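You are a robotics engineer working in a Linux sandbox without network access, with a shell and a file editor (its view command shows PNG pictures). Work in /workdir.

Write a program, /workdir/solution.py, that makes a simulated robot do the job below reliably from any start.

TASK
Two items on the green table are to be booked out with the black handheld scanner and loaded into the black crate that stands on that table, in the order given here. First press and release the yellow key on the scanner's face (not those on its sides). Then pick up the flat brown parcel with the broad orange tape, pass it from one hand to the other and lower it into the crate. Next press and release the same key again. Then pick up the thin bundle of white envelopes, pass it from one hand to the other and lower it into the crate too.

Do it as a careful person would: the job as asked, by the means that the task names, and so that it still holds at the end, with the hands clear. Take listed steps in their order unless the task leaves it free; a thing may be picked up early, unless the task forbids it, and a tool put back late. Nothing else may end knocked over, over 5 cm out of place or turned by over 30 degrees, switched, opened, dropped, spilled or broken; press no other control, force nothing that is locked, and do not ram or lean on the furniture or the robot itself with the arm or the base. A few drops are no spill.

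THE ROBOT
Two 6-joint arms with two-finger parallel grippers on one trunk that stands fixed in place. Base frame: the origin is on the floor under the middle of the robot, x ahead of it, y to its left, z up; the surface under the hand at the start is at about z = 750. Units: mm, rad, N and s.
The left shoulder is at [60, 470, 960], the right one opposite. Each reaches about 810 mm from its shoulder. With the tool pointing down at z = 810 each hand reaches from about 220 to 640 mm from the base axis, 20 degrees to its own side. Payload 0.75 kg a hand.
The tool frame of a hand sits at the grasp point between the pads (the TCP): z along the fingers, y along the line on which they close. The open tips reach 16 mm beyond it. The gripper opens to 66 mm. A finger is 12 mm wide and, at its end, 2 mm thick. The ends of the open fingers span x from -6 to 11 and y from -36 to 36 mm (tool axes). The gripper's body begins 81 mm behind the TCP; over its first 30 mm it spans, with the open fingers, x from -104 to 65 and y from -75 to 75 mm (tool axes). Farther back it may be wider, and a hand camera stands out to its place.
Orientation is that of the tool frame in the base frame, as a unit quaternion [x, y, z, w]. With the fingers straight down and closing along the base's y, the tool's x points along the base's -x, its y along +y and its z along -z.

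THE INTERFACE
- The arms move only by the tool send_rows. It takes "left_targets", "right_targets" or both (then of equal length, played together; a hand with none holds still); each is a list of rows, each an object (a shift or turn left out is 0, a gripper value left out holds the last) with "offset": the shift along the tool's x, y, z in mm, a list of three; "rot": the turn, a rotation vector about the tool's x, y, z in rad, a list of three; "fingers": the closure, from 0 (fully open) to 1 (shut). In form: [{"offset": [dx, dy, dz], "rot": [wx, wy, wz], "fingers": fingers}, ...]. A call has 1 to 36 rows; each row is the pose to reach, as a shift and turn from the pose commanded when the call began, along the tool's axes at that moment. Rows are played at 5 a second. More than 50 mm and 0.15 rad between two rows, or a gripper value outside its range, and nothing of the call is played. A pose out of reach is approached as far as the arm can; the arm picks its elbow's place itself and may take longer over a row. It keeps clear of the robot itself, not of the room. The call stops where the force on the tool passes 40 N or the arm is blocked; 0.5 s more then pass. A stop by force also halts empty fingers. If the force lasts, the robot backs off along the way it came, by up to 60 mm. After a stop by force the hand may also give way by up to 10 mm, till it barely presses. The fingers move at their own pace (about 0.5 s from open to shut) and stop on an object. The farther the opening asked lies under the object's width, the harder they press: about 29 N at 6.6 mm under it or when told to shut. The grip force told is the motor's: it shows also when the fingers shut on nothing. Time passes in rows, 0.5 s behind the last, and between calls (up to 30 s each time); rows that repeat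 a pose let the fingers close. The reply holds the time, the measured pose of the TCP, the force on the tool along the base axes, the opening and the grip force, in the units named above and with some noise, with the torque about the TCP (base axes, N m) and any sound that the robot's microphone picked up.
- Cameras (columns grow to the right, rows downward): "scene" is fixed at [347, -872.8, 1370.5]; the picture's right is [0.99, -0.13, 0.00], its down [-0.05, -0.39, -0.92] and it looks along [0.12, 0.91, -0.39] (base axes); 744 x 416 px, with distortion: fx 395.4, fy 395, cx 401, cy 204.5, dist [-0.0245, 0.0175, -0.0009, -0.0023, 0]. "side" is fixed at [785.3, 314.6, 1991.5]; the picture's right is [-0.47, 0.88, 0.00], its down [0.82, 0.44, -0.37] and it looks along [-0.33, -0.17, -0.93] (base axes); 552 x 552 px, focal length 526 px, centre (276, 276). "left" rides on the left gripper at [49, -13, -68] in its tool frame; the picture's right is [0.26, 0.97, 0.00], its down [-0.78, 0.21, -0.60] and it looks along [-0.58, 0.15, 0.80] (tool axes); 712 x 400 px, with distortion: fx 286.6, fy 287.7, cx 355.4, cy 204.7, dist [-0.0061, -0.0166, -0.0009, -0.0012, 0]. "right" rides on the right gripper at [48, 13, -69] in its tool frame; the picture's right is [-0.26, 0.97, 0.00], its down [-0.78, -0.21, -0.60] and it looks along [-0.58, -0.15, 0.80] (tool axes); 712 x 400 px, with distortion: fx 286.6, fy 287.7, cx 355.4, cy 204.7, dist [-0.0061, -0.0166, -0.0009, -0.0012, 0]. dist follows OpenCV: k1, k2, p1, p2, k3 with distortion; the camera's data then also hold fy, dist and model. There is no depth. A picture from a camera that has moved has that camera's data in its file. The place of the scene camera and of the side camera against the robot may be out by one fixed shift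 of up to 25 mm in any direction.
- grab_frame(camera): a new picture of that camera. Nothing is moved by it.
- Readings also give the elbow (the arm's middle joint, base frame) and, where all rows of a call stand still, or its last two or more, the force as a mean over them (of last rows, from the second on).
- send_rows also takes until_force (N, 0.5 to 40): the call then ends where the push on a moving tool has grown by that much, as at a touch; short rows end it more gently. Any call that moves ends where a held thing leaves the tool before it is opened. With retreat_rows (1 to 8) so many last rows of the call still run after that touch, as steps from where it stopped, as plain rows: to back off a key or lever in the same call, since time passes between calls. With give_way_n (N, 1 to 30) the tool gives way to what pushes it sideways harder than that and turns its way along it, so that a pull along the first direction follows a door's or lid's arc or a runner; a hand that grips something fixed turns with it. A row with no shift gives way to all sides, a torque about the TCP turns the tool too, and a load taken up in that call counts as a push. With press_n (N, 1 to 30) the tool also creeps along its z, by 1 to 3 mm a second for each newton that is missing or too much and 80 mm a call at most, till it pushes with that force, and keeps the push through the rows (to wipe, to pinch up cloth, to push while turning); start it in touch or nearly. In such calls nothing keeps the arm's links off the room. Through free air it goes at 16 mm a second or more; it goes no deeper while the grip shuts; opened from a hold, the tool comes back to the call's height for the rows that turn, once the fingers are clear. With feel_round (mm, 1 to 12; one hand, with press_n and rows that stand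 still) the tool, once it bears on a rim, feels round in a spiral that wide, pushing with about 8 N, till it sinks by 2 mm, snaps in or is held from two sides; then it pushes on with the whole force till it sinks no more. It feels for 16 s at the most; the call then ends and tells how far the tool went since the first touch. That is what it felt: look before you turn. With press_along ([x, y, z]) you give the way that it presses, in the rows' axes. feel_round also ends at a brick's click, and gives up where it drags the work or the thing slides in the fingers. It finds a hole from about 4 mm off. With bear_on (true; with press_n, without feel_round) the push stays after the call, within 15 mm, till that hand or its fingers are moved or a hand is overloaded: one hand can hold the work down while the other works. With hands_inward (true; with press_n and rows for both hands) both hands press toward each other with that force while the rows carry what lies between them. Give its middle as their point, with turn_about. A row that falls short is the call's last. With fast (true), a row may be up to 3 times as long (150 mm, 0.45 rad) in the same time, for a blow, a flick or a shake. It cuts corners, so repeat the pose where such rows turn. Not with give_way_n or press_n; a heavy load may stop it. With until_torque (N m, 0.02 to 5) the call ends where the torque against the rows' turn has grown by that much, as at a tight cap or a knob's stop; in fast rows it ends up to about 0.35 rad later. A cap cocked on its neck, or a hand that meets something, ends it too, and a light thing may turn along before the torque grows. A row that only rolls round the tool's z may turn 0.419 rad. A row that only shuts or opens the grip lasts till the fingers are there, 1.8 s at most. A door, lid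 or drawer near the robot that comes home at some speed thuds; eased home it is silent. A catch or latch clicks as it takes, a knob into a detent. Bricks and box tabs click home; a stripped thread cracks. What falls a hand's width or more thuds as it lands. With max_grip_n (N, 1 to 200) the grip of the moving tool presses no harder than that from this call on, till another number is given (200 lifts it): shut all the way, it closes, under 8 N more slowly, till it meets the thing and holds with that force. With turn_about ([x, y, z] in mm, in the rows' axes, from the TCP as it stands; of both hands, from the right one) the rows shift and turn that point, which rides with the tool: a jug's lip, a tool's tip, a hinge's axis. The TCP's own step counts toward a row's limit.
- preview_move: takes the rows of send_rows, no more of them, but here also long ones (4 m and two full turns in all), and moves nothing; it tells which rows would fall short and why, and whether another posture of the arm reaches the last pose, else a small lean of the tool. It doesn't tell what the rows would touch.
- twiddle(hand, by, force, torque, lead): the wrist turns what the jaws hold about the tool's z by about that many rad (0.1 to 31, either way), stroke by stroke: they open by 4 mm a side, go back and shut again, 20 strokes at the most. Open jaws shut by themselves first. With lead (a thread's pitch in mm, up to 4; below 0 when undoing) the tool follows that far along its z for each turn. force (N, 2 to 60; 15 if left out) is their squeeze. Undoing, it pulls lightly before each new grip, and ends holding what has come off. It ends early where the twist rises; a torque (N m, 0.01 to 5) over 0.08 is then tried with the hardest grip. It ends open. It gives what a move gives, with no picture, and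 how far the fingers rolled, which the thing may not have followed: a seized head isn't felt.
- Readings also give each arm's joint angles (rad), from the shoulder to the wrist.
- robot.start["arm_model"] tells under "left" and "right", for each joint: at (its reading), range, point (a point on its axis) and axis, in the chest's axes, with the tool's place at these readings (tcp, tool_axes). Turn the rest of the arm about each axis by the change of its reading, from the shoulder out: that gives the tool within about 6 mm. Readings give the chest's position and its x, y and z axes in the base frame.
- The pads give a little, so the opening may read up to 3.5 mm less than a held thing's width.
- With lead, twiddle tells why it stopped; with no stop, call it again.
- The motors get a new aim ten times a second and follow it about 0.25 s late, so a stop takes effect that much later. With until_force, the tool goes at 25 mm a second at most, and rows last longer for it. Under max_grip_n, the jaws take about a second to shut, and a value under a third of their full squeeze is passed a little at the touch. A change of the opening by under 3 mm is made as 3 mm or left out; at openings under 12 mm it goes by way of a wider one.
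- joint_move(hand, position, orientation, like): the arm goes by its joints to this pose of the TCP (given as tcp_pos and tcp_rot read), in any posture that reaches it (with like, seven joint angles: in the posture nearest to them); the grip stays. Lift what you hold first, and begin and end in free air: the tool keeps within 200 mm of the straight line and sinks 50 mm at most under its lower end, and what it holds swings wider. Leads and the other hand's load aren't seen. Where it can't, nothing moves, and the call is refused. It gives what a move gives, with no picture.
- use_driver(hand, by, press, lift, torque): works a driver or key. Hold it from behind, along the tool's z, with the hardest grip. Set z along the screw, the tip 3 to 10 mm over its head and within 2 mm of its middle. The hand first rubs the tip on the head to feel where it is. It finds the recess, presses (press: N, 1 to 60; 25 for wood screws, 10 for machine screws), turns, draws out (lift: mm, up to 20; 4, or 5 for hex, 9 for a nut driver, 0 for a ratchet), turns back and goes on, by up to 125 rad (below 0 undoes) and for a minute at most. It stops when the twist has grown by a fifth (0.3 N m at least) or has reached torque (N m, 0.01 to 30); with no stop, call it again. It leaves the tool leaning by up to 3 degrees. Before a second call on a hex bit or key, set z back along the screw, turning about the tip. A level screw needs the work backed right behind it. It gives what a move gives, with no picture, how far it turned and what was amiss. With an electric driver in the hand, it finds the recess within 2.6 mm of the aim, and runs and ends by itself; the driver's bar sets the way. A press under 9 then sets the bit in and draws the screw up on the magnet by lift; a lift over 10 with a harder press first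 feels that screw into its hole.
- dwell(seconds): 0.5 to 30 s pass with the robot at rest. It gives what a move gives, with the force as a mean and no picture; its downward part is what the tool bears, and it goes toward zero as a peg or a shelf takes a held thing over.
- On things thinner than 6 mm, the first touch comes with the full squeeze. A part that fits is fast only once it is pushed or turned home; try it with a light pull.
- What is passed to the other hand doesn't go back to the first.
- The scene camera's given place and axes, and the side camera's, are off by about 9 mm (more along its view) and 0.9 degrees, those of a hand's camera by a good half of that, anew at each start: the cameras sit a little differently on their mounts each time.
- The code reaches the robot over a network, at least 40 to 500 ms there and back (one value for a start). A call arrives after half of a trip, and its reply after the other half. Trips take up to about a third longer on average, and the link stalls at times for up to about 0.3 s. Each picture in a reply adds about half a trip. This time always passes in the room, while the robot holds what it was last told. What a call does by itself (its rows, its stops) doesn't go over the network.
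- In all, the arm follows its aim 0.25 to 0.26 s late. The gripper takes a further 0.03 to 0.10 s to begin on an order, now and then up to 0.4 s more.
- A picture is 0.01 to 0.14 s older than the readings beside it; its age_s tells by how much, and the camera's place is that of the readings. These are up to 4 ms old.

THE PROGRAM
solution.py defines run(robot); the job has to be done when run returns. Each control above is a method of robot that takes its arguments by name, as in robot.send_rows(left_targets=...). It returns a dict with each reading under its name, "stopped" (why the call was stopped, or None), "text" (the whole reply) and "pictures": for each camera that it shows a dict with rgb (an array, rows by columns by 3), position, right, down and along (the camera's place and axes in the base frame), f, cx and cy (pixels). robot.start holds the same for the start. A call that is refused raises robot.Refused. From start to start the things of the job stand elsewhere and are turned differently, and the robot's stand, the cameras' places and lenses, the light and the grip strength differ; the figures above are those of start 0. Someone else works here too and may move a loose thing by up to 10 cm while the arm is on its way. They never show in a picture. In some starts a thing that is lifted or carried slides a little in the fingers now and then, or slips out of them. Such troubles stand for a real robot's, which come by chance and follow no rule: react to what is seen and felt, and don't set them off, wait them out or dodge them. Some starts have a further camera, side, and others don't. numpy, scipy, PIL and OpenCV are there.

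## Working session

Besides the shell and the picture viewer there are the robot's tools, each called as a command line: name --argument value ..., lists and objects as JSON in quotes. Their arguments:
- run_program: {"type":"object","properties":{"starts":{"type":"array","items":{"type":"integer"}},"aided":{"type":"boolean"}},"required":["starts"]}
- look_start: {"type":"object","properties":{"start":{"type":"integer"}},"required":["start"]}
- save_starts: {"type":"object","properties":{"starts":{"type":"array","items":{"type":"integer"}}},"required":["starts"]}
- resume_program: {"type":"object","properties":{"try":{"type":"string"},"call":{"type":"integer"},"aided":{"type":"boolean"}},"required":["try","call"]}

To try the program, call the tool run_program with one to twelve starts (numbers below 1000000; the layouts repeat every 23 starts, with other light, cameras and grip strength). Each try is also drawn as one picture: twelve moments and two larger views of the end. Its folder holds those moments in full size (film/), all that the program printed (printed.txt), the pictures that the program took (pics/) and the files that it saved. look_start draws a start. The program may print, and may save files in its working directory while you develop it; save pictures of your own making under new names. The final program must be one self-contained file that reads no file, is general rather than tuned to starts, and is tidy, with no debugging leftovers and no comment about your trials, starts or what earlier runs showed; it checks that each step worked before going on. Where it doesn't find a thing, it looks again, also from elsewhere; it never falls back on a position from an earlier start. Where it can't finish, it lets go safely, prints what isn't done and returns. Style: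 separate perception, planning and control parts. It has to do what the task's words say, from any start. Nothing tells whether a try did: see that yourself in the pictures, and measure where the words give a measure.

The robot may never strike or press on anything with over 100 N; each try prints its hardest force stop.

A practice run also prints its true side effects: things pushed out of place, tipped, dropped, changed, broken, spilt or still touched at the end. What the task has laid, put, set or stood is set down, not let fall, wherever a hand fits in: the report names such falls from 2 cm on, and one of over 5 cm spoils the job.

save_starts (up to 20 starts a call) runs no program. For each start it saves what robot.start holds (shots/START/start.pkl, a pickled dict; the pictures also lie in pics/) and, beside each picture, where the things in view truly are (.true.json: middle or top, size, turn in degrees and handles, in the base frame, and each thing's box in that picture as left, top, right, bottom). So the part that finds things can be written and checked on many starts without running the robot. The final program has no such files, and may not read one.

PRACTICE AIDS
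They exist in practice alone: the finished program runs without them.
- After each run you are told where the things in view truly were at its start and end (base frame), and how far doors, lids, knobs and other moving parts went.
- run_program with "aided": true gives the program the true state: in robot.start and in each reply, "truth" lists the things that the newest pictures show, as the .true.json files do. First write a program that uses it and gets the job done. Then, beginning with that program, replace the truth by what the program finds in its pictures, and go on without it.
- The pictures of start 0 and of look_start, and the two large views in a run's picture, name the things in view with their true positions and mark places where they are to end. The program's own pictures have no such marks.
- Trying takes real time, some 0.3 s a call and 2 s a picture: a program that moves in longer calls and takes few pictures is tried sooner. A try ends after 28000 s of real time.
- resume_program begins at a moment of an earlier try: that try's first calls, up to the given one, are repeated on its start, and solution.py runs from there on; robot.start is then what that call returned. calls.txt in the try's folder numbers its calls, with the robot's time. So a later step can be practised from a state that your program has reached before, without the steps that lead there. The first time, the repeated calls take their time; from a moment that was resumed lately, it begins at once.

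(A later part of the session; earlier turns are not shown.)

```bash
cd /workdir/dev; cat src/d_planning.py
```

```text
# ======================================================================================
# Planning
# ======================================================================================

CRATE_WALL = 14.0
CRATE_FLOOR = 6.0
RIM_MARGINS = (24.0, 16.0, 8.0)
ROUTE_MARGIN = 40.0
LEAST_BEND = 0.35
PINCH_DIPS = ((0.0, 38.0), (0.17, 0.0), (0.3, 0.0))
CAMERA_AT, CAMERA_FREE = np.array([49.0, -13.0, -68.0]), unit([-0.38, 0.1, 0.92])
TABLE = level_box((600, 0, TABLE_Z - 50), 0.0, (1200, 2000, 100))
NEAR_SIDE = level_box((440, 80, TABLE_Z), 0.0, (300, 760, 400))
CLUTTER = level_box((750, 0, TABLE_Z), 0.0, (1100, 2000, 620))


def crate_walls(crate):
    length, width, height = crate.size
    walls = []
    for sign in (-1, 1):
        walls.append(Box(crate.world([sign * (length - CRATE_WALL) / 2, 0, 0]), crate.axes,
                         np.array([CRATE_WALL, width, height])))
        walls.append(Box(crate.world([0, sign * (width - CRATE_WALL) / 2, 0]), crate.axes,
                         np.array([length, CRATE_WALL, height])))
    return walls


def crate_floor(crate):
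    return crate.centre[2] - crate.size[2] / 2 + CRATE_FLOOR


def room_in_crate(crate, points):
    """How far points are inside the crate's walls, seen from above."""
    return (crate.size[:2] / 2 - CRATE_WALL - np.abs(crate.local(points)[..., :2])).min(-1)


def load_balls(size, depth):
    """Balls, in tool axes, that cover an item which is held depth deep by one end."""
    length, width, thickness = size
    radius = thickness / 2 + 3
    return np.array([[x, 0.0, z, radius]
                     for x in np.linspace(-1, 1, 3) * (width / 2 - thickness / 2 + 3)
                     for z in np.linspace(30, length - depth - thickness / 2 + 3, 5)])


def clearance(side, q, obstacles, load=None):
    """The least gap between the arm, with its load, and the obstacles; -99 for no posture."""
    centres, radii = arm_balls(side, q, load)
    gap = np.min([box.distance(centres) for box in obstacles], 0) - radii
    return np.nan_to_num(gap.min(-1), nan=-99.0)


def joint_path(corners, step=0.1):
    """Postures at most step apart along straight joint-space legs, without the first corner."""
    path = []
    for a, b in zip(corners, corners[1:]):
        count = max(1, int(np.ceil(np.abs(b - a).max() / step)))
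        path += list(np.linspace(a, b, count + 1)[1:])
    return path


def thinned(side, path):
    """The same path with its postures at least 12 mm apart."""
    kept = path[:1]
    for q in path[1:-1]:
        if np.linalg.norm(forward(side, q)[0] - forward(side, kept[-1])[0]) > 12:
            kept.append(q)
    return kept + path[-1:]


def straight_path(side, q, tcp, axes, step=25.0):
    """Postures that take the tool from posture q straight to a pose, or None."""
    start, start_axes = forward(side, q)
    shift, swing = tcp - start, to_rotvec(start_axes.T @ axes)
    count = int(max(1, np.ceil(np.linalg.norm(shift) / step), np.ceil(np.linalg.norm(swing) / 0.1)))
    path = []
    for share in np.linspace(0, 1, count + 1)[1:]:
        ahead = nearest_posture(side, start + share * shift, start_axes @ from_rotvec(share * swing), q)
        if ahead is None or np.abs(ahead - q).max() > 0.6:
            return None
        path.append(ahead)
        q = ahead
    return path


def path_through(side, q, poses):
    """Postures that take the tool from posture q straight from pose to pose, or None."""
    path = [q]
    for pose in poses:
        leg = straight_path(side, path[-1], *pose)
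        if leg is None:
            return None
        path += leg


def plan_route(side, corners, obstacles, load=None):
    """Bends a joint-space route, ends fixed, away from the obstacles by a cross-entropy search.

    Returns its corners and its least clearance."""
    corners = np.array(corners)
    bend = np.sign(corners[[0, -1], 4]).mean()
    share = np.linspace(0, 1, 15)[1:, None]

    def postures(routes):
        legs = routes[:, :-1, None] * (1 - share) + routes[:, 1:, None] * share
        return legs.reshape(len(routes), -1, 6)

    def cost(routes):
        q = postures(routes)
        tight = np.maximum(ROUTE_MARGIN - clearance(side, q, obstacles, load), 0)
        cramped = np.maximum(0.1 - joint_room(q), 0) + np.maximum(LEAST_BEND - bend * q[..., 4], 0) * abs(bend)
        on_edge = 0 if load is None else (forward(side, q)[1][..., 2, 0] ** 2).mean(1)
        length = (np.diff(routes, axis=1) ** 2).sum((1, 2))
        return (tight ** 3).sum(1) / 100 + 3000 * cramped.sum(1) + 300 * on_edge + 20 * length

    mean, spread = corners[1:-1], np.tile([0.12, 0.12, 0.15, 0.3, 0.25, 0.3], (len(corners) - 2, 1))
    best = corners
    for _ in range(12):
        routes = np.tile(best, (60, 1, 1))
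        routes[1:, 1:-1] = mean + spread * RANDOM.standard_normal(routes[1:, 1:-1].shape)
        elite = routes[np.argsort(cost(routes))[:10]]
        best, mean = elite[0], elite[:, 1:-1].mean(0)
        spread = 0.5 * spread + 0.5 * elite[:, 1:-1].std(0)
    return list(best), clearance(side, np.array(joint_path(best, 0.03)), obstacles, load).min()


def plan_transit(side, start, goal, other_arm, load=None):
    """The corners of a route between two raised postures that stays over all that is on the table."""
    obstacles = [CLUTTER] + other_arm
    direct = np.array([start] + joint_path([start, goal]))
    if (clearance(side, direct, obstacles, load).min() > ROUTE_MARGIN / 2
            and (start[4] * goal[4] < 0 or np.abs(direct[:, 4]).min() > LEAST_BEND)):
        return [start, goal]
    return plan_route(side, np.linspace(start, goal, 4), obstacles, load)[0]


def plan_key_hand(scanner):
    """How the right hand stands over the key. The slit between its fingers lies across the key, so
    that no edge of the key is caught in it, and it leans, so that one fingertip alone touches."""
    upright = hanging_hand((azimuth_of(scanner.axes[:, 0]) + 0.6) % np.pi - 0.6)
    outward = scanner.centre - SHOULDER["right"]
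    leaning = upright @ turn(0, -np.copysign(0.2, upright[:, 1] @ outward))
    for stretch in (0.0, 0.15, 0.3, 0.45):
        axes = from_rotvec(stretch * unit(np.cross(outward, UP))) @ leaning
        postures = [inverse("right", scanner.centre + high * UP, axes) for high in (-10, 170)]
        if np.min(postures, 0)[2] > 0.55:
            return axes
    raise Trouble("the scanner is out of the right hand's reach")


@dataclass
class Pinch:
    """How a hand takes a flat item by one end, with one finger above it and one below.

    The hand points along the item, most nearly toward an azimuth and dipping by dip. It comes down
    from, and goes up to, retreat behind that end."""
    side: str
    thing: Thing
    item: Box
    toward: float
    dip: float = 0.0
    retreat: float = 0.0

    def pose(self, back, high, dip):
        """A pose back from the pinch and high over it, and so far aside that the camera sees the item."""
        along, _, up = self.item.axes.T
        along, up = along * np.sign(along @ heading(self.toward)), up * np.sign(up[2])
        axes = tool_axes(along * np.cos(dip) - up * np.sin(dip), MIRROR[self.side] * up)
        back += self.thing.size[0] / 2 - self.thing.depth[self.side]
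        return self.item.centre - back * along + high * up + 0.15 * min(high, 110) * axes[:, 0], axes

    def overhead(self):
        return self.pose(self.retreat, CLUTTER.top + 110 - self.item.centre[2], 0.5)

    def near(self):
        return self.pose(80, 110, 0.35)

    def lined_up(self, back):
        tcp, axes = self.pose(0, 0, self.dip)
        return tcp - back * axes[:, 2], axes

    def lifted(self):
        return self.pose(0, 50, 0.0)

    def carried(self):
        return self.pose(self.retreat, CLUTTER.top + 120 - self.item.centre[2], 0.0)


def plan_pick(start, thing, item, obstacles):
    """The flattest pinch that the right arm can make, and the overhead posture to begin it from."""
    for (dip, margin), toward, retreat in product(PINCH_DIPS, np.radians([45, 225]), (110, 50, -10, -70)):
        pinch = Pinch("right", thing, item, toward, dip, retreat)
        overheads = [inverse("right", *pinch.overhead(), bend) for bend in (1.0, -1.0)]
        for overhead in sorted((q for q in overheads if not np.isnan(q[0])), key=lambda q: np.abs(q - start).sum()):
            path = path_through("right", overhead, [pinch.near(), pinch.lined_up(65), pinch.lined_up(0),
                                                    pinch.lifted(), pinch.carried()])
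            if (path is not None and joint_room(path).min() > 0.12 and np.abs(path[:, [3, 5]]).max() < 2.6
                    and np.abs(path[:, 4]).min() > 0.2 and clearance("right", path, obstacles).min() > margin):
                return pinch, overhead
    raise Trouble(f"the right hand cannot get at an end of {thing.name}")


def plan_dip(pinch, start, obstacles):
    """The least dip that keeps the right arm clear, for the item as it is seen from posture start."""
    item = level_box(pinch.item.levelled(forward("right", start)[0]), azimuth_of(pinch.item.axes[:, 0]),
                     pinch.thing.size)
    for dip, margin in PINCH_DIPS:
        option = replace(pinch, item=item, dip=dip)
        path = path_through("right", start, [option.lined_up(65), option.lined_up(0)])
        if path is not None and clearance("right", path, obstacles).min() > margin:
            return dip
    raise Missed(f"there is no room for the hand at {pinch.thing.name}")


@dataclass
class SetDown:
    """How the left hand sets an item's foot on the crate's floor and guides it over."""
    route: list
    touch: tuple
    finish: tuple
    resting: Box


def set_down_poses(foot, azimuth, height, size, depth, upper):
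    """The poses at which the foot touches and at which the lower fingertip, height above the
    floor, lets go of the other end."""
    length, _, thickness = size
    ahead = heading(azimuth)
    slope = np.arcsin(height / length)
    first = flat_hand(azimuth, np.radians(55), upper)
    last = flat_hand(azimuth, slope + np.radians(48), upper)
    touch = foot - (length - depth) * first[..., 2] + upper * thickness / 2 * first[..., 1]
    tip = foot - (length * np.cos(slope) + 12) * ahead + height * UP
    return (touch, first), (tip - TIP * last[..., 2] + upper * OPENING / 2 * last[..., 1], last)


def drawn_clear(tcp, axes):
    return tcp + 45 * UP - 20 * axes[:, 2], axes


def set_down_options(crate, size, depth, contents, margin):
    """Ways to set an item down, best first: (foot, azimuth, height of letting go, upper)."""
    length, width, thickness = size
    walls = crate_walls(crate)
    half = crate.size[:2] / 2
    grid = np.stack(np.meshgrid(np.arange(-half[0], half[0], 16.0), np.arange(-half[1], half[1], 16.0),
                                np.radians(np.arange(0, 360, 10.0))), -1).reshape(-1, 3)
    foot = crate.world(grid * [1, 1, 0])
    foot[:, 2] = crate_floor(crate)
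    azimuth = grid[:, 2] + crate.yaw
    ahead, across = heading(azimuth), heading(azimuth + np.pi / 2)
    room = np.min([room_in_crate(crate, foot + a * ahead + b * across)
                   for a in (thickness, -length) for b in (-width / 2, width / 2)], 0)
    support = np.zeros(len(foot))
    for other in contents:
        gaps = np.array([other.distance((foot + b * across) * [1, 1, 0] + other.centre[2] * UP)
                         for b in np.linspace(-1, 1, 5) * width / 2])
        inside = np.min(other.size[:2] / 2 - np.abs(other.local(foot)[:, :2]), -1)
        support = np.where(inside > 30, other.top - crate_floor(crate), support)
        room = np.where((inside > 30) | (gaps.min(0) > 30), room, -1)
    keep = room > margin - 2
    foot, azimuth, room, support = foot[keep], azimuth[keep], room[keep], support[keep]
    foot[:, 2] += support
    options = []
    for upper in (-1.0, 1.0):
        touch, _ = set_down_poses(foot, azimuth, 50.0, size, depth, upper)
        gap = posture_quality(inverse("left", *touch), walls)
        waiting = np.flatnonzero(gap > margin)
        for height in np.arange(12.0, 0.8 * length, 12.0):
            _, finish = set_down_poses(foot[waiting], azimuth[waiting], height, size, depth, upper)
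            q = inverse("left", *finish)
            least = np.minimum(gap[waiting], posture_quality(q, walls))
            done = least > margin
            if contents:
                done &= clearance("left", q, contents) > 8
            for k, g in zip(waiting[done], least[done]):
                penalty = (height - 2 * min(g, 45) - 0.5 * min(room[k], 50) + support[k]
                           + (25 if upper > 0 else 0))
                options.append((penalty, foot[k], azimuth[k], height, upper))
            waiting = waiting[~done]
    return [option[1:] for option in sorted(options, key=lambda option: option[0])]


def posture_quality(q, obstacles):
    """The left arm's clearance, or -99 where a joint is near its end or the wrist is straight."""
    good = (joint_room(q) > 0.12) & (q[..., 4] > LEAST_BEND + 0.1) & (q[..., 2] > 0.6)
    return np.where(good, clearance("left", q, obstacles), -99.0)


def over_crate(crate, like):
    """A posture of the left arm, wrist high, that points into the crate and is rolled like like."""
    wrist = SHOULDER["left"] + 310 * heading(-like[0]) + 450 * UP
    aim = unit(crate.centre + crate.size[2] / 2 * UP - wrist)
    axes = tool_axes(aim, forward("left", like)[1][:, 1])
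    q = inverse("left", wrist + HAND * aim, axes)
    return q if np.abs(q - like).max() < 2 else np.array([like[0], 0.0, 1.0, 0.0, 1.6, like[5]])


def plan_look_into(crate, spot, start):
    """A posture of the left arm, not far from start, whose camera sees a spot on the crate's floor."""
    q = start + RANDOM.standard_normal((4000, 6)) * [0.3, 0.3, 0.3, 0.5, 0.4, 0.6]
    tcp, axes = forward("left", q)
    camera = tcp + axes @ CAMERA_AT
    sight = unit(spot - camera)
    off_centre = np.linalg.norm(sight - axes @ CAMERA_FREE, axis=-1)
    at_rim = camera + sight * ((crate.top - camera[:, 2]) / sight[:, 2])[:, None]
    cost = (8 * off_centre + np.maximum(110 - room_in_crate(crate, at_rim), 0) / 25 + np.abs(q - start).mean(-1)
            + np.maximum(ROUTE_MARGIN - posture_quality(q, [CLUTTER]), 0))
    return q[cost.argmin()]


def routed_set_down(start, crate, size, depth, contents, margin):
    """The best way of setting the item down to which a clear route leads from posture start, or None."""
    obstacles = crate_walls(crate)
    load = load_balls(size, depth)
    tried = []
    for foot, azimuth, height, upper in set_down_options(crate, size, depth, contents, margin):
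        if any(u == upper and np.cos(a - azimuth) > 0.95 and np.linalg.norm(f - foot) < 50
               for f, a, u in tried):
            continue
        tried.append((foot, azimuth, upper))
        if len(tried) > 12:
            break
        touch, finish = set_down_poses(foot, azimuth, height, size, depth, upper)
        above = inverse("left", touch[0] + 45 * UP, touch[1])
        guide = path_through("left", inverse("left", *touch), [finish, drawn_clear(*finish)])
        if np.isnan(above[0]) or guide is None or clearance("left", guide, obstacles).min() < margin - 5:
            continue
        entry = over_crate(crate, above)
        raised = np.concatenate([[start[0]], entry[1:3], (2 * start[3:] + entry[3:]) / 3])
        route, gap = plan_route("left", [start, raised, entry, above], obstacles, load)
        if gap > margin - 4:
            resting = level_box(foot - size[0] / 2 * heading(azimuth) + size[2] / 2 * UP, azimuth, size)
            return SetDown(route, touch, finish, resting)
    return None


def plan_set_down(start, crate, size, depth, contents):
    """A way of setting the item down in the crate, with the widest margin that leaves one."""
    for margin in RIM_MARGINS:
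        plan = routed_set_down(start, crate, size, depth, contents, margin)
        if plan:
            return plan
    raise Trouble("there is no clear way into the crate")


def plan_lay_aside(start, size, depth, obstacles):
    """How the left hand lays its item down on the roomiest place along the table's near side."""
    grid = np.array(list(product(range(320, 560, 20), range(-160, 440, 20), range(-120, 121, 10))), float)
    foot, azimuth = grid * [1, 1, 0] + TABLE_Z * UP, np.radians(grid[:, 2])
    ahead, load = heading(azimuth), load_balls(size, depth)
    touch, finish = set_down_poses(foot, azimuth, 60.0, size, depth, -1.0)
    above = inverse("left", touch[0] + 45 * UP, touch[1])
    room = np.min([clearance("left", inverse("left", *touch), obstacles, load), clearance("left", above, obstacles),
                   posture_quality(inverse("left", *finish), obstacles), -NEAR_SIDE.distance(foot - size[0] * ahead),
                   *(box.distance(foot - size[0] / 2 * ahead) - size[1] / 2 for box in obstacles)], 0)
    k = room.argmax()
    if room[k] > RIM_MARGINS[1]:
        route, gap = plan_route("left", np.linspace(start, above[k], 5), obstacles, load)
        if gap > RIM_MARGINS[0]:
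            return SetDown(route, (touch[0][k], touch[1][k]), (finish[0][k], finish[1][k]), None)
    raise Trouble("there is no room on the table")
```

```bash
cd /workdir/dev; cat src/a_geometry.py src/e_control.py
```

```text
"""Books a parcel and a bundle of envelopes out with a scanner and loads them into a crate.

The right hand presses the key and picks each item up by its overhanging end. The left hand
takes it by the other end, sets its foot on the crate's floor and guides it over.
Lengths are in mm and angles in rad, in the robot's base frame unless noted.
"""
from contextlib import contextmanager
from dataclasses import dataclass, replace
from itertools import product

import cv2
import numpy as np
from scipy.spatial.transform import Rotation

# ======================================================================================
# Geometry
# ======================================================================================

UP = np.array([0.0, 0.0, 1.0])
TABLE_Z = 750.0
RANDOM = np.random.default_rng(0)


class Trouble(Exception):
    """A step did not work and cannot be put right."""


class Missed(Trouble):
    """One try at a step did not work."""


def unit(v):
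    v = np.asarray(v, float)
    return v / np.linalg.norm(v, axis=-1, keepdims=True)


def turn(axis, angle):
    """Rotation matrices about the x (0), y (1) or z (2) axis, for one angle or an array."""
    angle = np.asarray(angle, float)
    i, j = (axis + 1) % 3, (axis + 2) % 3
    m = np.zeros(angle.shape + (3, 3))
    m[..., axis, axis] = 1.0
    m[..., i, i] = m[..., j, j] = np.cos(angle)
    m[..., j, i] = np.sin(angle)
    m[..., i, j] = -m[..., j, i]
    return m


def from_rotvec(v):
    return Rotation.from_rotvec(v).as_matrix()


def to_rotvec(m):
    return Rotation.from_matrix(m).as_rotvec()


def heading(azimuth):
    return np.stack([np.cos(azimuth), np.sin(azimuth), np.zeros_like(azimuth, float)], -1)


def azimuth_of(v):
    return float(np.arctan2(v[1], v[0]))


def tool_axes(z, y):
    """The orientation with the fingers along z that closes as nearly as it can along y."""
    z = unit(z)
    x = unit(np.cross(y, z))
    return np.stack([x, np.cross(z, x), z], -1)


def flat_hand(azimuth, dip, upper=1.0):
    """Jaws one above the other, pointing along azimuth and dip below the horizontal.

    upper is the sign of the tool's y on the side of the upper finger."""
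    dip = np.asarray(dip, float)[..., None]
    return tool_axes(heading(azimuth) * np.cos(dip) - UP * np.sin(dip), upper * UP)


def hanging_hand(azimuth=0.0):
    """Fingers straight down, the hand's camera looking out along azimuth."""
    return turn(2, azimuth) @ np.diag([-1.0, 1.0, -1.0])


@dataclass
class Box:
    """A cuboid: its middle, its axes (as columns) and its size along them."""
    centre: np.ndarray
    axes: np.ndarray
    size: np.ndarray

    def world(self, points):
        return self.centre + np.asarray(points, float) @ self.axes.T

    def local(self, points):
        return (np.asarray(points, float) - self.centre) @ self.axes

    def distance(self, points):
        """Signed distance of points from the surface, negative inside."""
        out = np.abs(self.local(points)) - self.size / 2
        return np.linalg.norm(np.maximum(out, 0), axis=-1) + np.minimum(out.max(-1), 0)

    @property
    def yaw(self):
        return azimuth_of(self.axes[:, 0])

    @property
    def top(self):
        return self.centre[2] + np.abs(self.axes[2]) @ self.size / 2


def level_box(centre, yaw, size):
    return Box(np.array(centre, float), turn(2, yaw), np.array(size, float))


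# ======================================================================================
# Control
# ======================================================================================

# A joint comes to rest off its aim: it sags under its load, and friction holds it short.
SAG_PER_TORQUE = np.array([0.0, 3.2, 1.8, 0.0, 0.0, 0.0]) / 1000
STICKING = np.array([4.0, 6.0, 6.0, 3.0, 5.0, 6.0]) / 1000
STICKING_PER_TORQUE = np.array([0.0, 2.2, 1.2, 6.0, 3.0, 0.0]) / 1000
ROW_SHIFT, ROW_TURN, ROWS_PER_CALL = 45.0, 0.135, 36


class Rig:
    """The link to the robot, with its newest readings and the number of clicks heard so far."""

    def __init__(self, robot):
        self.robot = robot
        self.readings = robot.start
        self.clicks = 0
        self.left, self.right = Arm(self, "left"), Arm(self, "right")

    def ask(self, control, **arguments):
        try:
            reply = getattr(self.robot, control)(**arguments)
        except self.robot.Refused as refusal:
            raise Missed(f"{control} was refused: {refusal}") from refusal
        self.clicks += (reply.get("heard") or "").count("click")
        return reply

    def move(self, control, **arguments):
        """Returns why the move was stopped, or None."""
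        self.readings = self.ask(control, **arguments)
        return self.readings["stopped"]


class Arm:
    """One arm, led through joint postures with its sag and friction allowed for."""

    def __init__(self, rig, side):
        self.rig, self.side = rig, side
        self.aim = self.q
        self.adrift = True
        self.trail = []
        self.camera = HandCamera(side)
        self.camera.view(rig.readings["pictures"][side], *self.pose, self.width)

    def reading(self, name):
        return self.rig.readings[f"{self.side}_{name}"]

    @property
    def q(self):
        return np.delete(self.reading("joint angles"), 2)

    @property
    def pose(self):
        return forward(self.side, self.q)

    @property
    def width(self):
        return self.reading("width")

    def holds(self, thing):
        return -6 < self.width - thing.size[2] < 15

    def look(self):
        picture = self.rig.ask("grab_frame", camera=self.side)["pictures"][self.side]
        return self.camera.view(picture, *self.pose, self.width)

    def aims(self, path):
        """The aims under which the joints pass through the postures of path."""
        before, lag, aims = self.q, self.q - self.aim, []
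        for q in path:
            torque = gravity_torque(self.side, q)
            sticking = STICKING + STICKING_PER_TORQUE * np.abs(torque)
            lag = np.where(np.abs(q - before) > 7e-4,
                           SAG_PER_TORQUE * torque - np.sign(q - before) * sticking, lag)
            aims.append(np.clip(q - lag, JOINT_MIN + 0.01, JOINT_MAX - 0.01))
            before = q
        return aims

    def swing(self, q):
        """Goes to a posture by the joints, through free air."""
        aim, = self.aims([q])
        tcp, axes = forward(self.side, aim)
        stopped = self.rig.move("joint_move", hand=self.side, position=tcp.tolist(),
                                orientation=Rotation.from_matrix(axes).as_quat().tolist(),
                                like=np.insert(aim, 2, 0.0).tolist())
        self.aim, self.adrift = (self.q, True) if stopped else (aim, False)
        self.expect_free(stopped)

    def rows(self, aims):
        """Rows that lead from the first of the aims through the others."""
        tcp, axes = forward(self.side, np.array(aims))
        return [{"offset": ((p - tcp[0]) @ axes[0]).tolist(), "rot": to_rotvec(axes[0].T @ r).tolist()}
                for p, r in zip(tcp[1:], axes[1:])]

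    def send(self, rows, **options):
        return self.rig.move("send_rows", **{f"{self.side}_targets": rows}, **options)

    def play(self, aims, fingers=None, **guards):
        """Sends aims as rows. Returns why they were stopped, or None."""
        dense = [self.aim]
        for aim in aims:
            (a, a_axes), (b, b_axes) = forward(self.side, dense[-1]), forward(self.side, aim)
            count = 1 + int(max(np.linalg.norm(b - a) / ROW_SHIFT,
                                np.linalg.norm(to_rotvec(a_axes.T @ b_axes)) / ROW_TURN))
            dense += list(np.linspace(dense[-1], aim, count + 1)[1:])
        for first in range(1, len(dense), ROWS_PER_CALL):
            part = dense[first - 1:first + ROWS_PER_CALL]
            rows = self.rows(part)
            if fingers is not None:
                rows[0]["fingers"] = fingers
            stopped = self.send(rows, **guards)
            if stopped:
                self.aim = self.up_to_here(part[:1] + joint_path(part, 0.003))[-1] if guards else self.q
                self.adrift = True
                return stopped
            self.aim = part[-1]
        return None

    def up_to_here(self, path):
        """The part of a path that ends nearest to where the tool is."""
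        gaps = np.linalg.norm(forward(self.side, np.array(path))[0] - self.pose[0], axis=-1)
        return path[:gaps.argmin() + 1]

    def follow(self, path, **options):
        """Passes through the postures of path. Returns why it was stopped, or None."""
        stopped = self.play(self.aims(path), **options)
        self.trail += self.up_to_here(path) if stopped else path
        return stopped

    def travel(self, corners):
        """Goes through the corners of a route. Rows cannot tell a straight wrist which way to bend,
        so that stretch is crossed by the joints."""
        path = joint_path([self.q, *corners[1:]], 0.08)
        if self.adrift:
            self.swing(path[0])
        if self.q[4] * path[-1][4] < 0:
            bend = np.sign(self.q[4])
            before = [q for q in path if bend * q[4] > 0.3]
            path = [q for q in path if bend * q[4] < -0.3] or path[-1:]
            self.expect_free(self.follow(before))
            self.swing(path.pop(0))
        self.expect_free(self.follow(path))

    def transit(self, goal, load=None):
        """Goes from one raised posture to another."""
        other = self.rig.left if self is self.rig.right else self.rig.right
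        self.travel(plan_transit(self.side, self.q, goal, arm_boxes(other.side, other.q), load))

    def expect_free(self, stopped):
        if stopped:
            raise Missed(f"the {self.side} arm was stopped: {stopped}")

    def path_to(self, pose, step):
        path = straight_path(self.side, self.q, *pose, step)
        if path is None:
            raise Missed(f"the {self.side} hand cannot reach {np.round(pose[0])}")
        return path

    def go(self, pose, step=30.0, **options):
        """Takes the tool straight to a pose, through free air."""
        self.expect_free(self.follow(self.path_to(pose, step), **options))

    def feel(self, pose, force):
        """Takes the tool slowly toward a pose, till it is pushed back with that force."""
        self.follow(self.path_to(pose, 4.0), until_force=force)

    def press_for_click(self, above, below):
        """Steps down from pose to pose till something clicks or holds the tool back. Tells if it clicked."""
        clicks, path = self.rig.clicks, self.path_to(above, 3.5)
        path += straight_path(self.side, path[-1], *below, 2.5) or []
        for q, aim in zip(path, self.aims(path)):
            stopped = self.play([aim])
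            if stopped or self.rig.clicks > clicks or self.pose[0][2] - forward(self.side, q)[0][2] > 10:
                break
        return self.rig.clicks > clicks

    def spring_up(self, height):
        """Lifts the tool briskly by the shoulder alone, so that it does not drag what it touched."""
        angle = height / np.linalg.norm(self.pose[0] - SHOULDER[self.side])
        aim = self.aim - angle * np.eye(6)[1]
        stopped = self.send(self.rows([self.aim, aim]), fast=True)
        self.aim = self.q if stopped else aim

    def set_fingers(self, closure):
        self.send([{"fingers": closure}] * 2)

    def open_if_shut(self):
        if self.width < OPENING - 2:
            self.set_fingers(0)

    @contextmanager
    def sortie(self):
        """If something goes wrong on a sortie, the arm comes back the way it went."""
        self.trail = [self.q]
        try:
            yield
        except Trouble:
            self.follow(thinned(self.side, self.trail[::-1]))
            raise
```

```bash
cd /workdir/dev; cat src/c1_fitting.py src/c2_things.py src/c3_crate.py; ls ../runs/034_start2017; cat load.py
```

```text
# ======================================================================================
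# Perception: pictures, and fitting edge models to them
# ======================================================================================

# A channel is a weighting of red, green and blue.
RED, _, BLUE = np.eye(3, dtype=np.float32)
WARM, ROSY, GREY = np.array([[1, 0, -1], [1, -1.5, 0.5], [1 / 3] * 3], np.float32)
FULL_STEP = 0.35


@dataclass
class View:
    """A picture and its camera. light is the smoothed picture, NaN where fingers hide the room."""
    rgb: np.ndarray
    light: np.ndarray
    position: np.ndarray
    axes: np.ndarray
    matrix: np.ndarray
    distortion: np.ndarray

    @classmethod
    def of(cls, picture):
        matrix = [[picture["f"], 0, picture["cx"]], [0, picture.get("fy", picture["f"]), picture["cy"]], [0, 0, 1]]
        light = cv2.GaussianBlur(picture["rgb"].astype(np.float32), (0, 0), 0.9) + 10
        return cls(picture["rgb"], light, np.array(picture["position"], float),
                   np.column_stack([picture["right"], picture["down"], picture["along"]]),
                   np.array(matrix, float), np.array(picture.get("dist", np.zeros(5)), float))

    def project(self, points):
        """Pixels of points; NaN for those behind the camera or far to its side."""
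        local = (points - self.position) @ self.axes
        depth = local[..., 2]
        depth = np.where(1.7 * depth > np.hypot(local[..., 0], local[..., 1]), depth, np.nan)
        x, y = local[..., 0] / depth, local[..., 1] / depth
        k1, k2, p1, p2, k3 = self.distortion
        r = x * x + y * y
        gain = 1 + r * (k1 + r * (k2 + r * k3))
        flat = np.stack([x * gain + 2 * p1 * x * y + p2 * (r + 2 * x * x),
                         y * gain + 2 * p2 * x * y + p1 * (r + 2 * y * y)], -1)
        return flat * self.matrix.diagonal()[:2] + self.matrix[:2, 2]

    def ray(self, pixel):
        flat = cv2.undistortPoints(np.array([[pixel]], float), self.matrix, self.distortion)
        return self.axes @ np.append(flat, 1.0)

    def point_at(self, ray, height):
        return self.position + ray * (height - self.position[2]) / ray[2]

    def sample(self, pixels):
        """Colours at pixels (n, m, 2); NaN where the room is not seen."""
        pixels = np.nan_to_num(pixels, nan=-9.0).astype(np.float32)
        return cv2.remap(self.light, pixels, None, cv2.INTER_LINEAR, borderValue=(np.nan,) * 3)


@dataclass
class Outline:
    """Points on a thing's edges, in its own axes, across which a channel steps up by rising.

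    Each stands for the stretch along. It shows while its front face is turned to the camera and
    its back face is not."""
    points: np.ndarray
    along: np.ndarray
    rising: np.ndarray
    front: np.ndarray
    back: np.ndarray
    channel: np.ndarray

    def __add__(self, other):
        return Outline(*(np.concatenate([a, b]) for a, b in zip(vars(self).values(), vars(other).values())))

    def part(self, keep):
        return Outline(*(values[keep] for values in vars(self).values()))


def edge(a, b, rising, front, channel, spacing, back=(0, 0, 0)):
    a, b = np.array(a, float), np.array(b, float)
    count = max(2, round(np.linalg.norm(b - a) / spacing))
    points = a + (np.arange(count)[:, None] + 0.5) / count * (b - a)
    vectors = (np.tile(np.array(v, float), (count, 1)) for v in ((b - a) / count, rising, front, back, channel))
    return Outline(points, *vectors)


def joined(outlines):
    first, *others = outlines
    return sum(others, first)


def patch(centre, half_x, half_y, channel, spacing, sign=1):
    """The border of an upward rectangle in which the channel is higher (sign 1) or lower."""
    x, y = np.array([half_x, 0, 0.0]), np.array([0, half_y, 0.0])
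    return joined(edge(centre + out - along, centre + out + along, -sign * unit(out), UP, channel, spacing)
                  for out, along in ((x, y), (-x, y), (y, x), (-y, x)))


def silhouette(size, channel, spacing, sign=1):
    """The border, from whatever side, of a box in which the channel is higher (sign 1) or lower."""
    faces = np.vstack([np.eye(3), -np.eye(3)])
    half = np.asarray(size, float) / 2
    return joined(edge((front + back - np.cross(front, back)) * half, (front + back + np.cross(front, back)) * half,
                       -sign * back, front, channel, spacing, back)
                  for front in faces for back in faces if front @ back == 0)


def moved_poses(centre, axes, changes):
    """Poses (n) that are shifted and turned by changes (n, 6) along and about the base axes."""
    return centre + changes[:, :3], from_rotvec(changes[:, 3:]) @ axes


def trace(view, outline, centres, axes):
    """For n poses: the outline's pixels (NaN where it is turned away), the directions in the
    picture in which the channel rises, and the length in pixels that each point stands for."""
    turned = np.swapaxes(axes, -1, -2)
    points = centres[:, None] + outline.points @ turned
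    sight = (view.position - points) @ axes
    shows = ((sight * outline.front).sum(-1) > 0) & ((sight * outline.back).sum(-1) <= 0)
    pixels = np.where(shows[..., None], view.project(points), np.nan)
    along = view.project(points + outline.along @ turned) - pixels
    length = np.linalg.norm(along, axis=-1)
    side = np.sign((sight * np.cross(outline.along, outline.rising)).sum(-1))
    return pixels, along[..., ::-1] * [1, -1] * (side / length)[..., None], np.minimum(length, 12)


def match(view, outline, centres, axes, reach):
    """For n poses: how well the picture steps across the outline, within reach pixels of it."""
    pixels, normal, length = trace(view, outline, centres, axes)
    high, low = view.sample(pixels + reach * normal), view.sample(pixels - reach * normal)
    step = (2 * (high - low) / (high + low) * outline.channel).sum(-1)
    seen = np.nansum(length * np.isfinite(step), -1)
    return np.nansum(length * np.clip(step / FULL_STEP, -0.5, 1), -1) / (seen + 40)


def nearest_steps(view, outline, centre, axes, reach):
    """The outline's pixels and normals at one pose, how far along each normal a step lies, how
    full that is, and how much of the outline is in sight there."""
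    (pixels,), (normal,), (length,) = trace(view, outline, centre[None], axes[None])
    offsets = np.arange(-reach - 4, reach + 5.0)
    profile = view.sample(pixels + offsets[:, None, None] * normal)
    slope = 2 * (profile[4:-2] - profile[2:-4]) / (profile[6:] + profile[:-6])
    slope = np.nan_to_num((slope * outline.channel).sum(-1))
    before, here, after = slope[:-2], slope[1:-1], slope[2:]
    peaks = np.where((here >= before) & (here > after), here, 0)
    offsets = offsets[4:-4, None]
    best = (np.minimum(peaks, FULL_STEP) * (1 - 0.5 * np.abs(offsets) / reach)).argmax(0), np.arange(len(pixels))
    bend = np.minimum(before[best] - 2 * here[best] + after[best], -1e-6)
    distance = offsets[best[0], 0] + np.clip((before[best] - after[best]) / (2 * bend), -0.5, 0.5)
    fullness = np.clip(peaks[best] / (0.4 * FULL_STEP) - 0.25, 0, 1)
    in_sight = np.isfinite(profile[reach + 1:reach + 8]).all((0, 2))
    return pixels, normal, distance, fullness, np.where(in_sight, length, 0)


@dataclass
class Fit:
    """A fitted pose. seen is the share of the outline that is in sight, and support the share
    of that which lies on steps."""
    centre: np.ndarray
    axes: np.ndarray
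    support: float
    seen: float

    def merit(self):
        return self.support ** 3 * self.seen

    def levelled(self, pivot):
        """The middle of a thing that stands level, with the hand's own tilt about pivot taken out."""
        return pivot + from_rotvec(np.cross(self.axes[:, 2], UP)) @ (self.centre - pivot)


def snap(view, outline, centre, axes, prior, spread):
    """Draws a pose onto the nearest steps by robust Gauss-Newton, held to prior by spread."""
    nudges = np.diag([0.3, 0.3, 0.3, 0.003, 0.003, 0.003])
    for reach in (8, 8, 6, 5, 4, 3, 3, 3):
        pixels, normal, distance, fullness, length = nearest_steps(view, outline, centre, axes, reach)
        nudged = trace(view, outline, *moved_poses(centre, axes, nudges))[0]
        slopes = np.nan_to_num(((nudged - pixels) * normal).sum(-1).T / nudges.diagonal())
        off_prior = np.concatenate([centre - prior.centre, to_rotvec(axes @ prior.axes.T)])
        change = np.zeros(6)
        for _ in range(4):
            weight = 0.03 * fullness * length / (1 + ((distance - slopes @ change) / (0.35 * reach)) ** 2)
            change = np.linalg.solve(slopes.T @ (weight[:, None] * slopes) + np.diag(spread ** -2.0),
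                                     slopes.T @ (weight * distance) - off_prior / spread ** 2)
        (centre,), (axes,) = moved_poses(centre, axes, change[None])
    pixels, _, distance, fullness, length = nearest_steps(view, outline, centre, axes, 3)
    return Fit(centre, axes, (fullness * (np.abs(distance) < 2)) @ length / (length.sum() + 1),
               np.count_nonzero(length) / (np.isfinite(pixels[:, 0]).sum() + 1))


def fit_near(view, outline, prior, spread, tries=2):
    """Fits the outline near the pose of prior, which is unsure by spread (3 shifts, 3 turns):
    a cross-entropy search, ever sharper, and then snapping."""
    spread = np.asarray(spread, float)
    sparse = outline.part(slice(None, None, 2))
    fits = []
    for _ in range(tries):
        mean, covariance = np.zeros(6), np.eye(6)
        for count, reach in ((600, 12), (250, 10), (250, 8), (200, 6), (200, 4)):
            draws = RANDOM.multivariate_normal(mean, covariance, count)
            score = match(view, sparse, *moved_poses(prior.centre, prior.axes, draws * spread), reach)
            elite = draws[np.argsort(0.004 * (draws ** 2).sum(1) - score)[:20]]
            mean, covariance = elite[:8].mean(0), 0.2 * covariance + np.cov(elite.T)
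        (centre,), (axes,) = moved_poses(prior.centre, prior.axes, elite[:1] * spread)
        fits.append(snap(view, outline, centre, axes, prior, spread))
    return max(fits, key=Fit.merit)


# ======================================================================================
# Perception: the hand's cameras and the things of the job
# ======================================================================================

def finger_rim(side, width, sign):
    """Four points, in tool axes, round the tip of one finger as its hand's camera sees it."""
    lower = -4.2 if sign == MIRROR[side] else -8.3
    rim = np.array([[16.0, 10, -14], [8.7, 0, TIP], [-1.5, 0, TIP], [lower, 0, -14]])
    return (rim + [0, width / 2, 0]) * [1, sign, 1]


class HandCamera:
    """A hand's camera. Where the open fingertips show tells how it sits on its mount."""

    def __init__(self, side):
        self.side = side
        self.shift = np.zeros(3)
        self.backdrops = []
        self.fingers = joined(edge(a, b, UP, (1, 0, -1), GREY, 2.0)
                              for rim in (finger_rim(side, OPENING, sign) for sign in (1, -1))
                              for a, b in zip(rim, rim[1:]))

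    def calibrate(self, view, tcp, axes):
        """Fits the fingers in the mean of the pictures so far, where the room is blurred out."""
        self.backdrops.append(view.light.copy())
        mean = replace(view, light=np.mean(self.backdrops, 0),
                       position=(view.position - tcp) @ axes, axes=axes.T @ view.axes)
        fit = fit_near(mean, self.fingers, Box(np.zeros(3), np.eye(3), None), [4.5] * 3 + [0.001] * 3, tries=3)
        if fit.support > 0.55:
            self.shift = -fit.centre

    def view(self, picture, tcp, axes, width):
        view = View.of(picture)
        if width > OPENING - 2 and len(self.backdrops) < 8:
            self.calibrate(view, tcp, axes)
        view.position = view.position + axes @ self.shift
        hidden = np.zeros(view.rgb.shape[:2], np.uint8)
        for sign in (1, -1):
            rim = view.project(tcp + finger_rim(self.side, width, sign) @ axes.T)
            rim[[0, 3]] = rim[[1, 2]] + 1500 * unit(rim[[0, 3]] - rim[[1, 2]])
            cv2.fillPoly(hidden, [np.round(rim).astype(np.int32)], 1)
        view.light[cv2.dilate(hidden, np.ones((9, 9), np.uint8)) > 0] = np.nan
        return view


@dataclass
class Thing:
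    """A thing's looks: x runs along its length and z out of its upper face.

    Its mark is the spot where a channel stands out, with that spot's radius and how far along x
    and y its middle may seem to lie from there. depth is how far in from an end each hand holds it."""
    name: str
    size: np.ndarray
    outline: Outline
    mark: np.ndarray
    mark_channel: np.ndarray
    mark_radius: float
    mark_play: tuple
    depth: dict = None


def parcel_model():
    size, tape = np.array([204.0, 108.0, 31.0]), 26.0
    x, _, z = size / 2
    edges = [silhouette(size, WARM, 7)]
    for end in (1, -1):
        for y in (tape, -tape):
            inward = (0, -np.sign(y), 0)
            edges.append(edge((end * tape, y, z), (end * x, y, z), inward, UP, WARM, 5))
            edges.append(edge((end * x, y, z), (end * x, y, -z), inward, (end, 0, 0), WARM, 4))
    return Thing("the parcel", size, joined(edges), z * UP, WARM, 45.0, (40, 10), {"right": 28.0, "left": 28.0})


def bundle_model():
    """On a side that faces the camera, the clearest edge is the dark gap under the upper envelopes."""
    size, stamp = np.array([222.0, 112.0, 14.0]), np.array([87.5, 32.5, 7.0])
    x, y, z = np.diag(size / 2)
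    edges = [patch(stamp, 13, 12.5, WARM, 4)]
    for out, along in ((x, y), (-x, y), (y, x), (-y, x)):
        edges.append(edge(out - along + z, out + along + z, -unit(out), UP, BLUE, 7, unit(out)))
        edges.append(edge(out - along + 2 * UP, out + along + 2 * UP, UP - unit(out), unit(out), BLUE, 7))
    return Thing("the envelopes", size, joined(edges), stamp, ROSY, 13.0, (2, 2), {"right": 20.0, "left": 28.0})


def scanner_model():
    """Its origin is the middle of the yellow key's top."""
    screen = np.array([60.7, 0.0, -0.4])
    outline = patch(screen, 50.9, 29.5, BLUE, 5) + patch(np.zeros(3), 5.6, 12.1, RED, 3)
    return Thing("the scanner", np.array([160.0, 80.0, 21.0]), outline, screen, -WARM, 35.0, (15, 5))


PARCEL, BUNDLE, SCANNER = parcel_model(), bundle_model(), scanner_model()
WORK_ZONE = level_box((520, -150, TABLE_Z + 85), 0.0, (720, 900, 190))


def mark_rays(view, thing, zone, count=5):
    """The rays to those spots in a zone that look most like the thing's mark."""
    colour = view.light @ thing.mark_channel / view.light.mean(-1)
    known = np.isfinite(colour).astype(np.float32)
    colour = np.nan_to_num(colour)

    def blurred(sigma):
        return cv2.GaussianBlur(colour, (0, 0), sigma) / (cv2.GaussianBlur(known, (0, 0), sigma) + 1e-3)

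    sigma = 0.5 * thing.mark_radius * view.matrix[0, 0] / (view.position[2] - TABLE_Z)
    contrast = (blurred(sigma) - blurred(3 * sigma)) * known
    window = np.ones((2 * int(sigma) + 1,) * 2, np.uint8)
    rows, columns = np.nonzero((contrast == cv2.dilate(contrast, window)) & (contrast > 0.02))
    rays = (view.ray((columns[k], rows[k])) for k in np.argsort(-contrast[rows, columns]))
    return [ray for ray in rays if ray[2] < 0 and zone.distance(view.point_at(ray, zone.centre[2])) < 0][:count]


def search(view, thing, zone, tilt=0.04):
    """The best fit of a thing that lies face up anywhere in a zone and level but for tilt, or None."""
    sparse = thing.outline.part(slice(None, None, 2))
    guesses = []
    for ray in mark_rays(view, thing, zone):
        count = 3000
        heights = zone.centre[2] + zone.size[2] * RANDOM.uniform(-0.5, 0.5, (count, 1))
        axes = turn(2, RANDOM.uniform(0, 2 * np.pi, count))
        marks = thing.mark + RANDOM.standard_normal((count, 3)) * [*thing.mark_play, 0]
        centres = view.point_at(ray, heights) - (axes @ marks[..., None])[..., 0]
        score = match(view, sparse, centres, axes, 6)
        guesses += [(score[k], Box(centres[k], axes[k], thing.size)) for k in np.argsort(-score)[:2]]
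    fits = [fit_near(view, thing.outline, guess, [10, 10, 15, tilt, tilt, 0.08], tries=1)
            for _, guess in sorted(guesses, key=lambda guess: -guess[0])[:5]]
    return max(fits, key=Fit.merit, default=None)


CRATE_SIZE = np.array([482.0, 338.0, 302.0])
CRATE_AREA = level_box((590, 260, TABLE_Z + CRATE_SIZE[2] / 2), 0.0, CRATE_SIZE)
CRATE_OUTLINE = silhouette(CRATE_SIZE, GREY, 14, sign=-1)


def black_and_vivid(view):
    """A grey view in which the crate is one flat, dark shape and all that is bright or coloured
    stands out from it."""
    light = np.nan_to_num(view.light)
    vivid = 2.5 * light.max(-1) - 1.5 * light.min(-1)
    vivid = cv2.morphologyEx(vivid, cv2.MORPH_OPEN, cv2.getStructuringElement(cv2.MORPH_ELLIPSE, (11, 11)))
    room = vivid[np.isfinite(view.light[..., 0])]
    black = 1.5 * np.percentile(room, 6)
    vivid = np.clip(vivid, black, 2.5 * black)[..., None]
    return replace(view, light=np.where(np.isnan(view.light), np.nan, vivid))


def search_crate(view, near, reach, tilt):
    """The best fit of the crate within reach of the pose near, and in its plane but for tilt."""
    sparse = CRATE_OUTLINE.part(slice(None, None, 3))
    steps = np.arange(-reach, reach + 1, 15.0)
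    centres = near.centre + np.array(list(product(steps, steps, [0]))) @ near.axes.T
    guesses = []
    for axes in near.axes @ turn(2, np.radians(np.arange(-90, 90, 5))):
        score = match(view, sparse, centres, np.tile(axes, (len(centres), 1, 1)), 9)
        guesses.append((score.max(), Box(centres[score.argmax()], axes, CRATE_SIZE)))
    fits = [fit_near(view, CRATE_OUTLINE, guess, [20, 20, 300 * tilt, tilt, tilt, 0.06], tries=1)
            for _, guess in sorted(guesses, key=lambda guess: -guess[0])[:4]]
    return max(fits, key=Fit.merit)


def stood_on_table(fit, pivot):
    return level_box([*fit.levelled(pivot)[:2], TABLE_Z + CRATE_SIZE[2] / 2], azimuth_of(fit.axes[:, 0]), CRATE_SIZE)


calls.txt
film
film.png
log.pkl
log.txt
pics
printed.txt
solution.py
import sys,types,glob,json,numpy as np
mod=types.ModuleType('sol');sys.modules['sol']=mod;G=mod.__dict__
exec(''.join(open(f).read() for f in sorted(glob.glob('/workdir/dev/src/[a-f]*.py'))),G)
globals().update({k:v for k,v in G.items() if not k.startswith('__')})
def things(i):
    th={}
    for f in glob.glob(f'/workdir/shots/{i}/pics/*.true.json'):
        for t in json.load(open(f))['things']: th[t['name']]=t
    return th
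def layout(i):
    th=things(i);c=th['upper black crate'];k=np.array(th['front scan key']['centre'])
    return level_box(c['centre'],np.radians(c['yaw']),c['size']),level_box(k+[0,59,-10],np.pi/2,[160,80,21])
```

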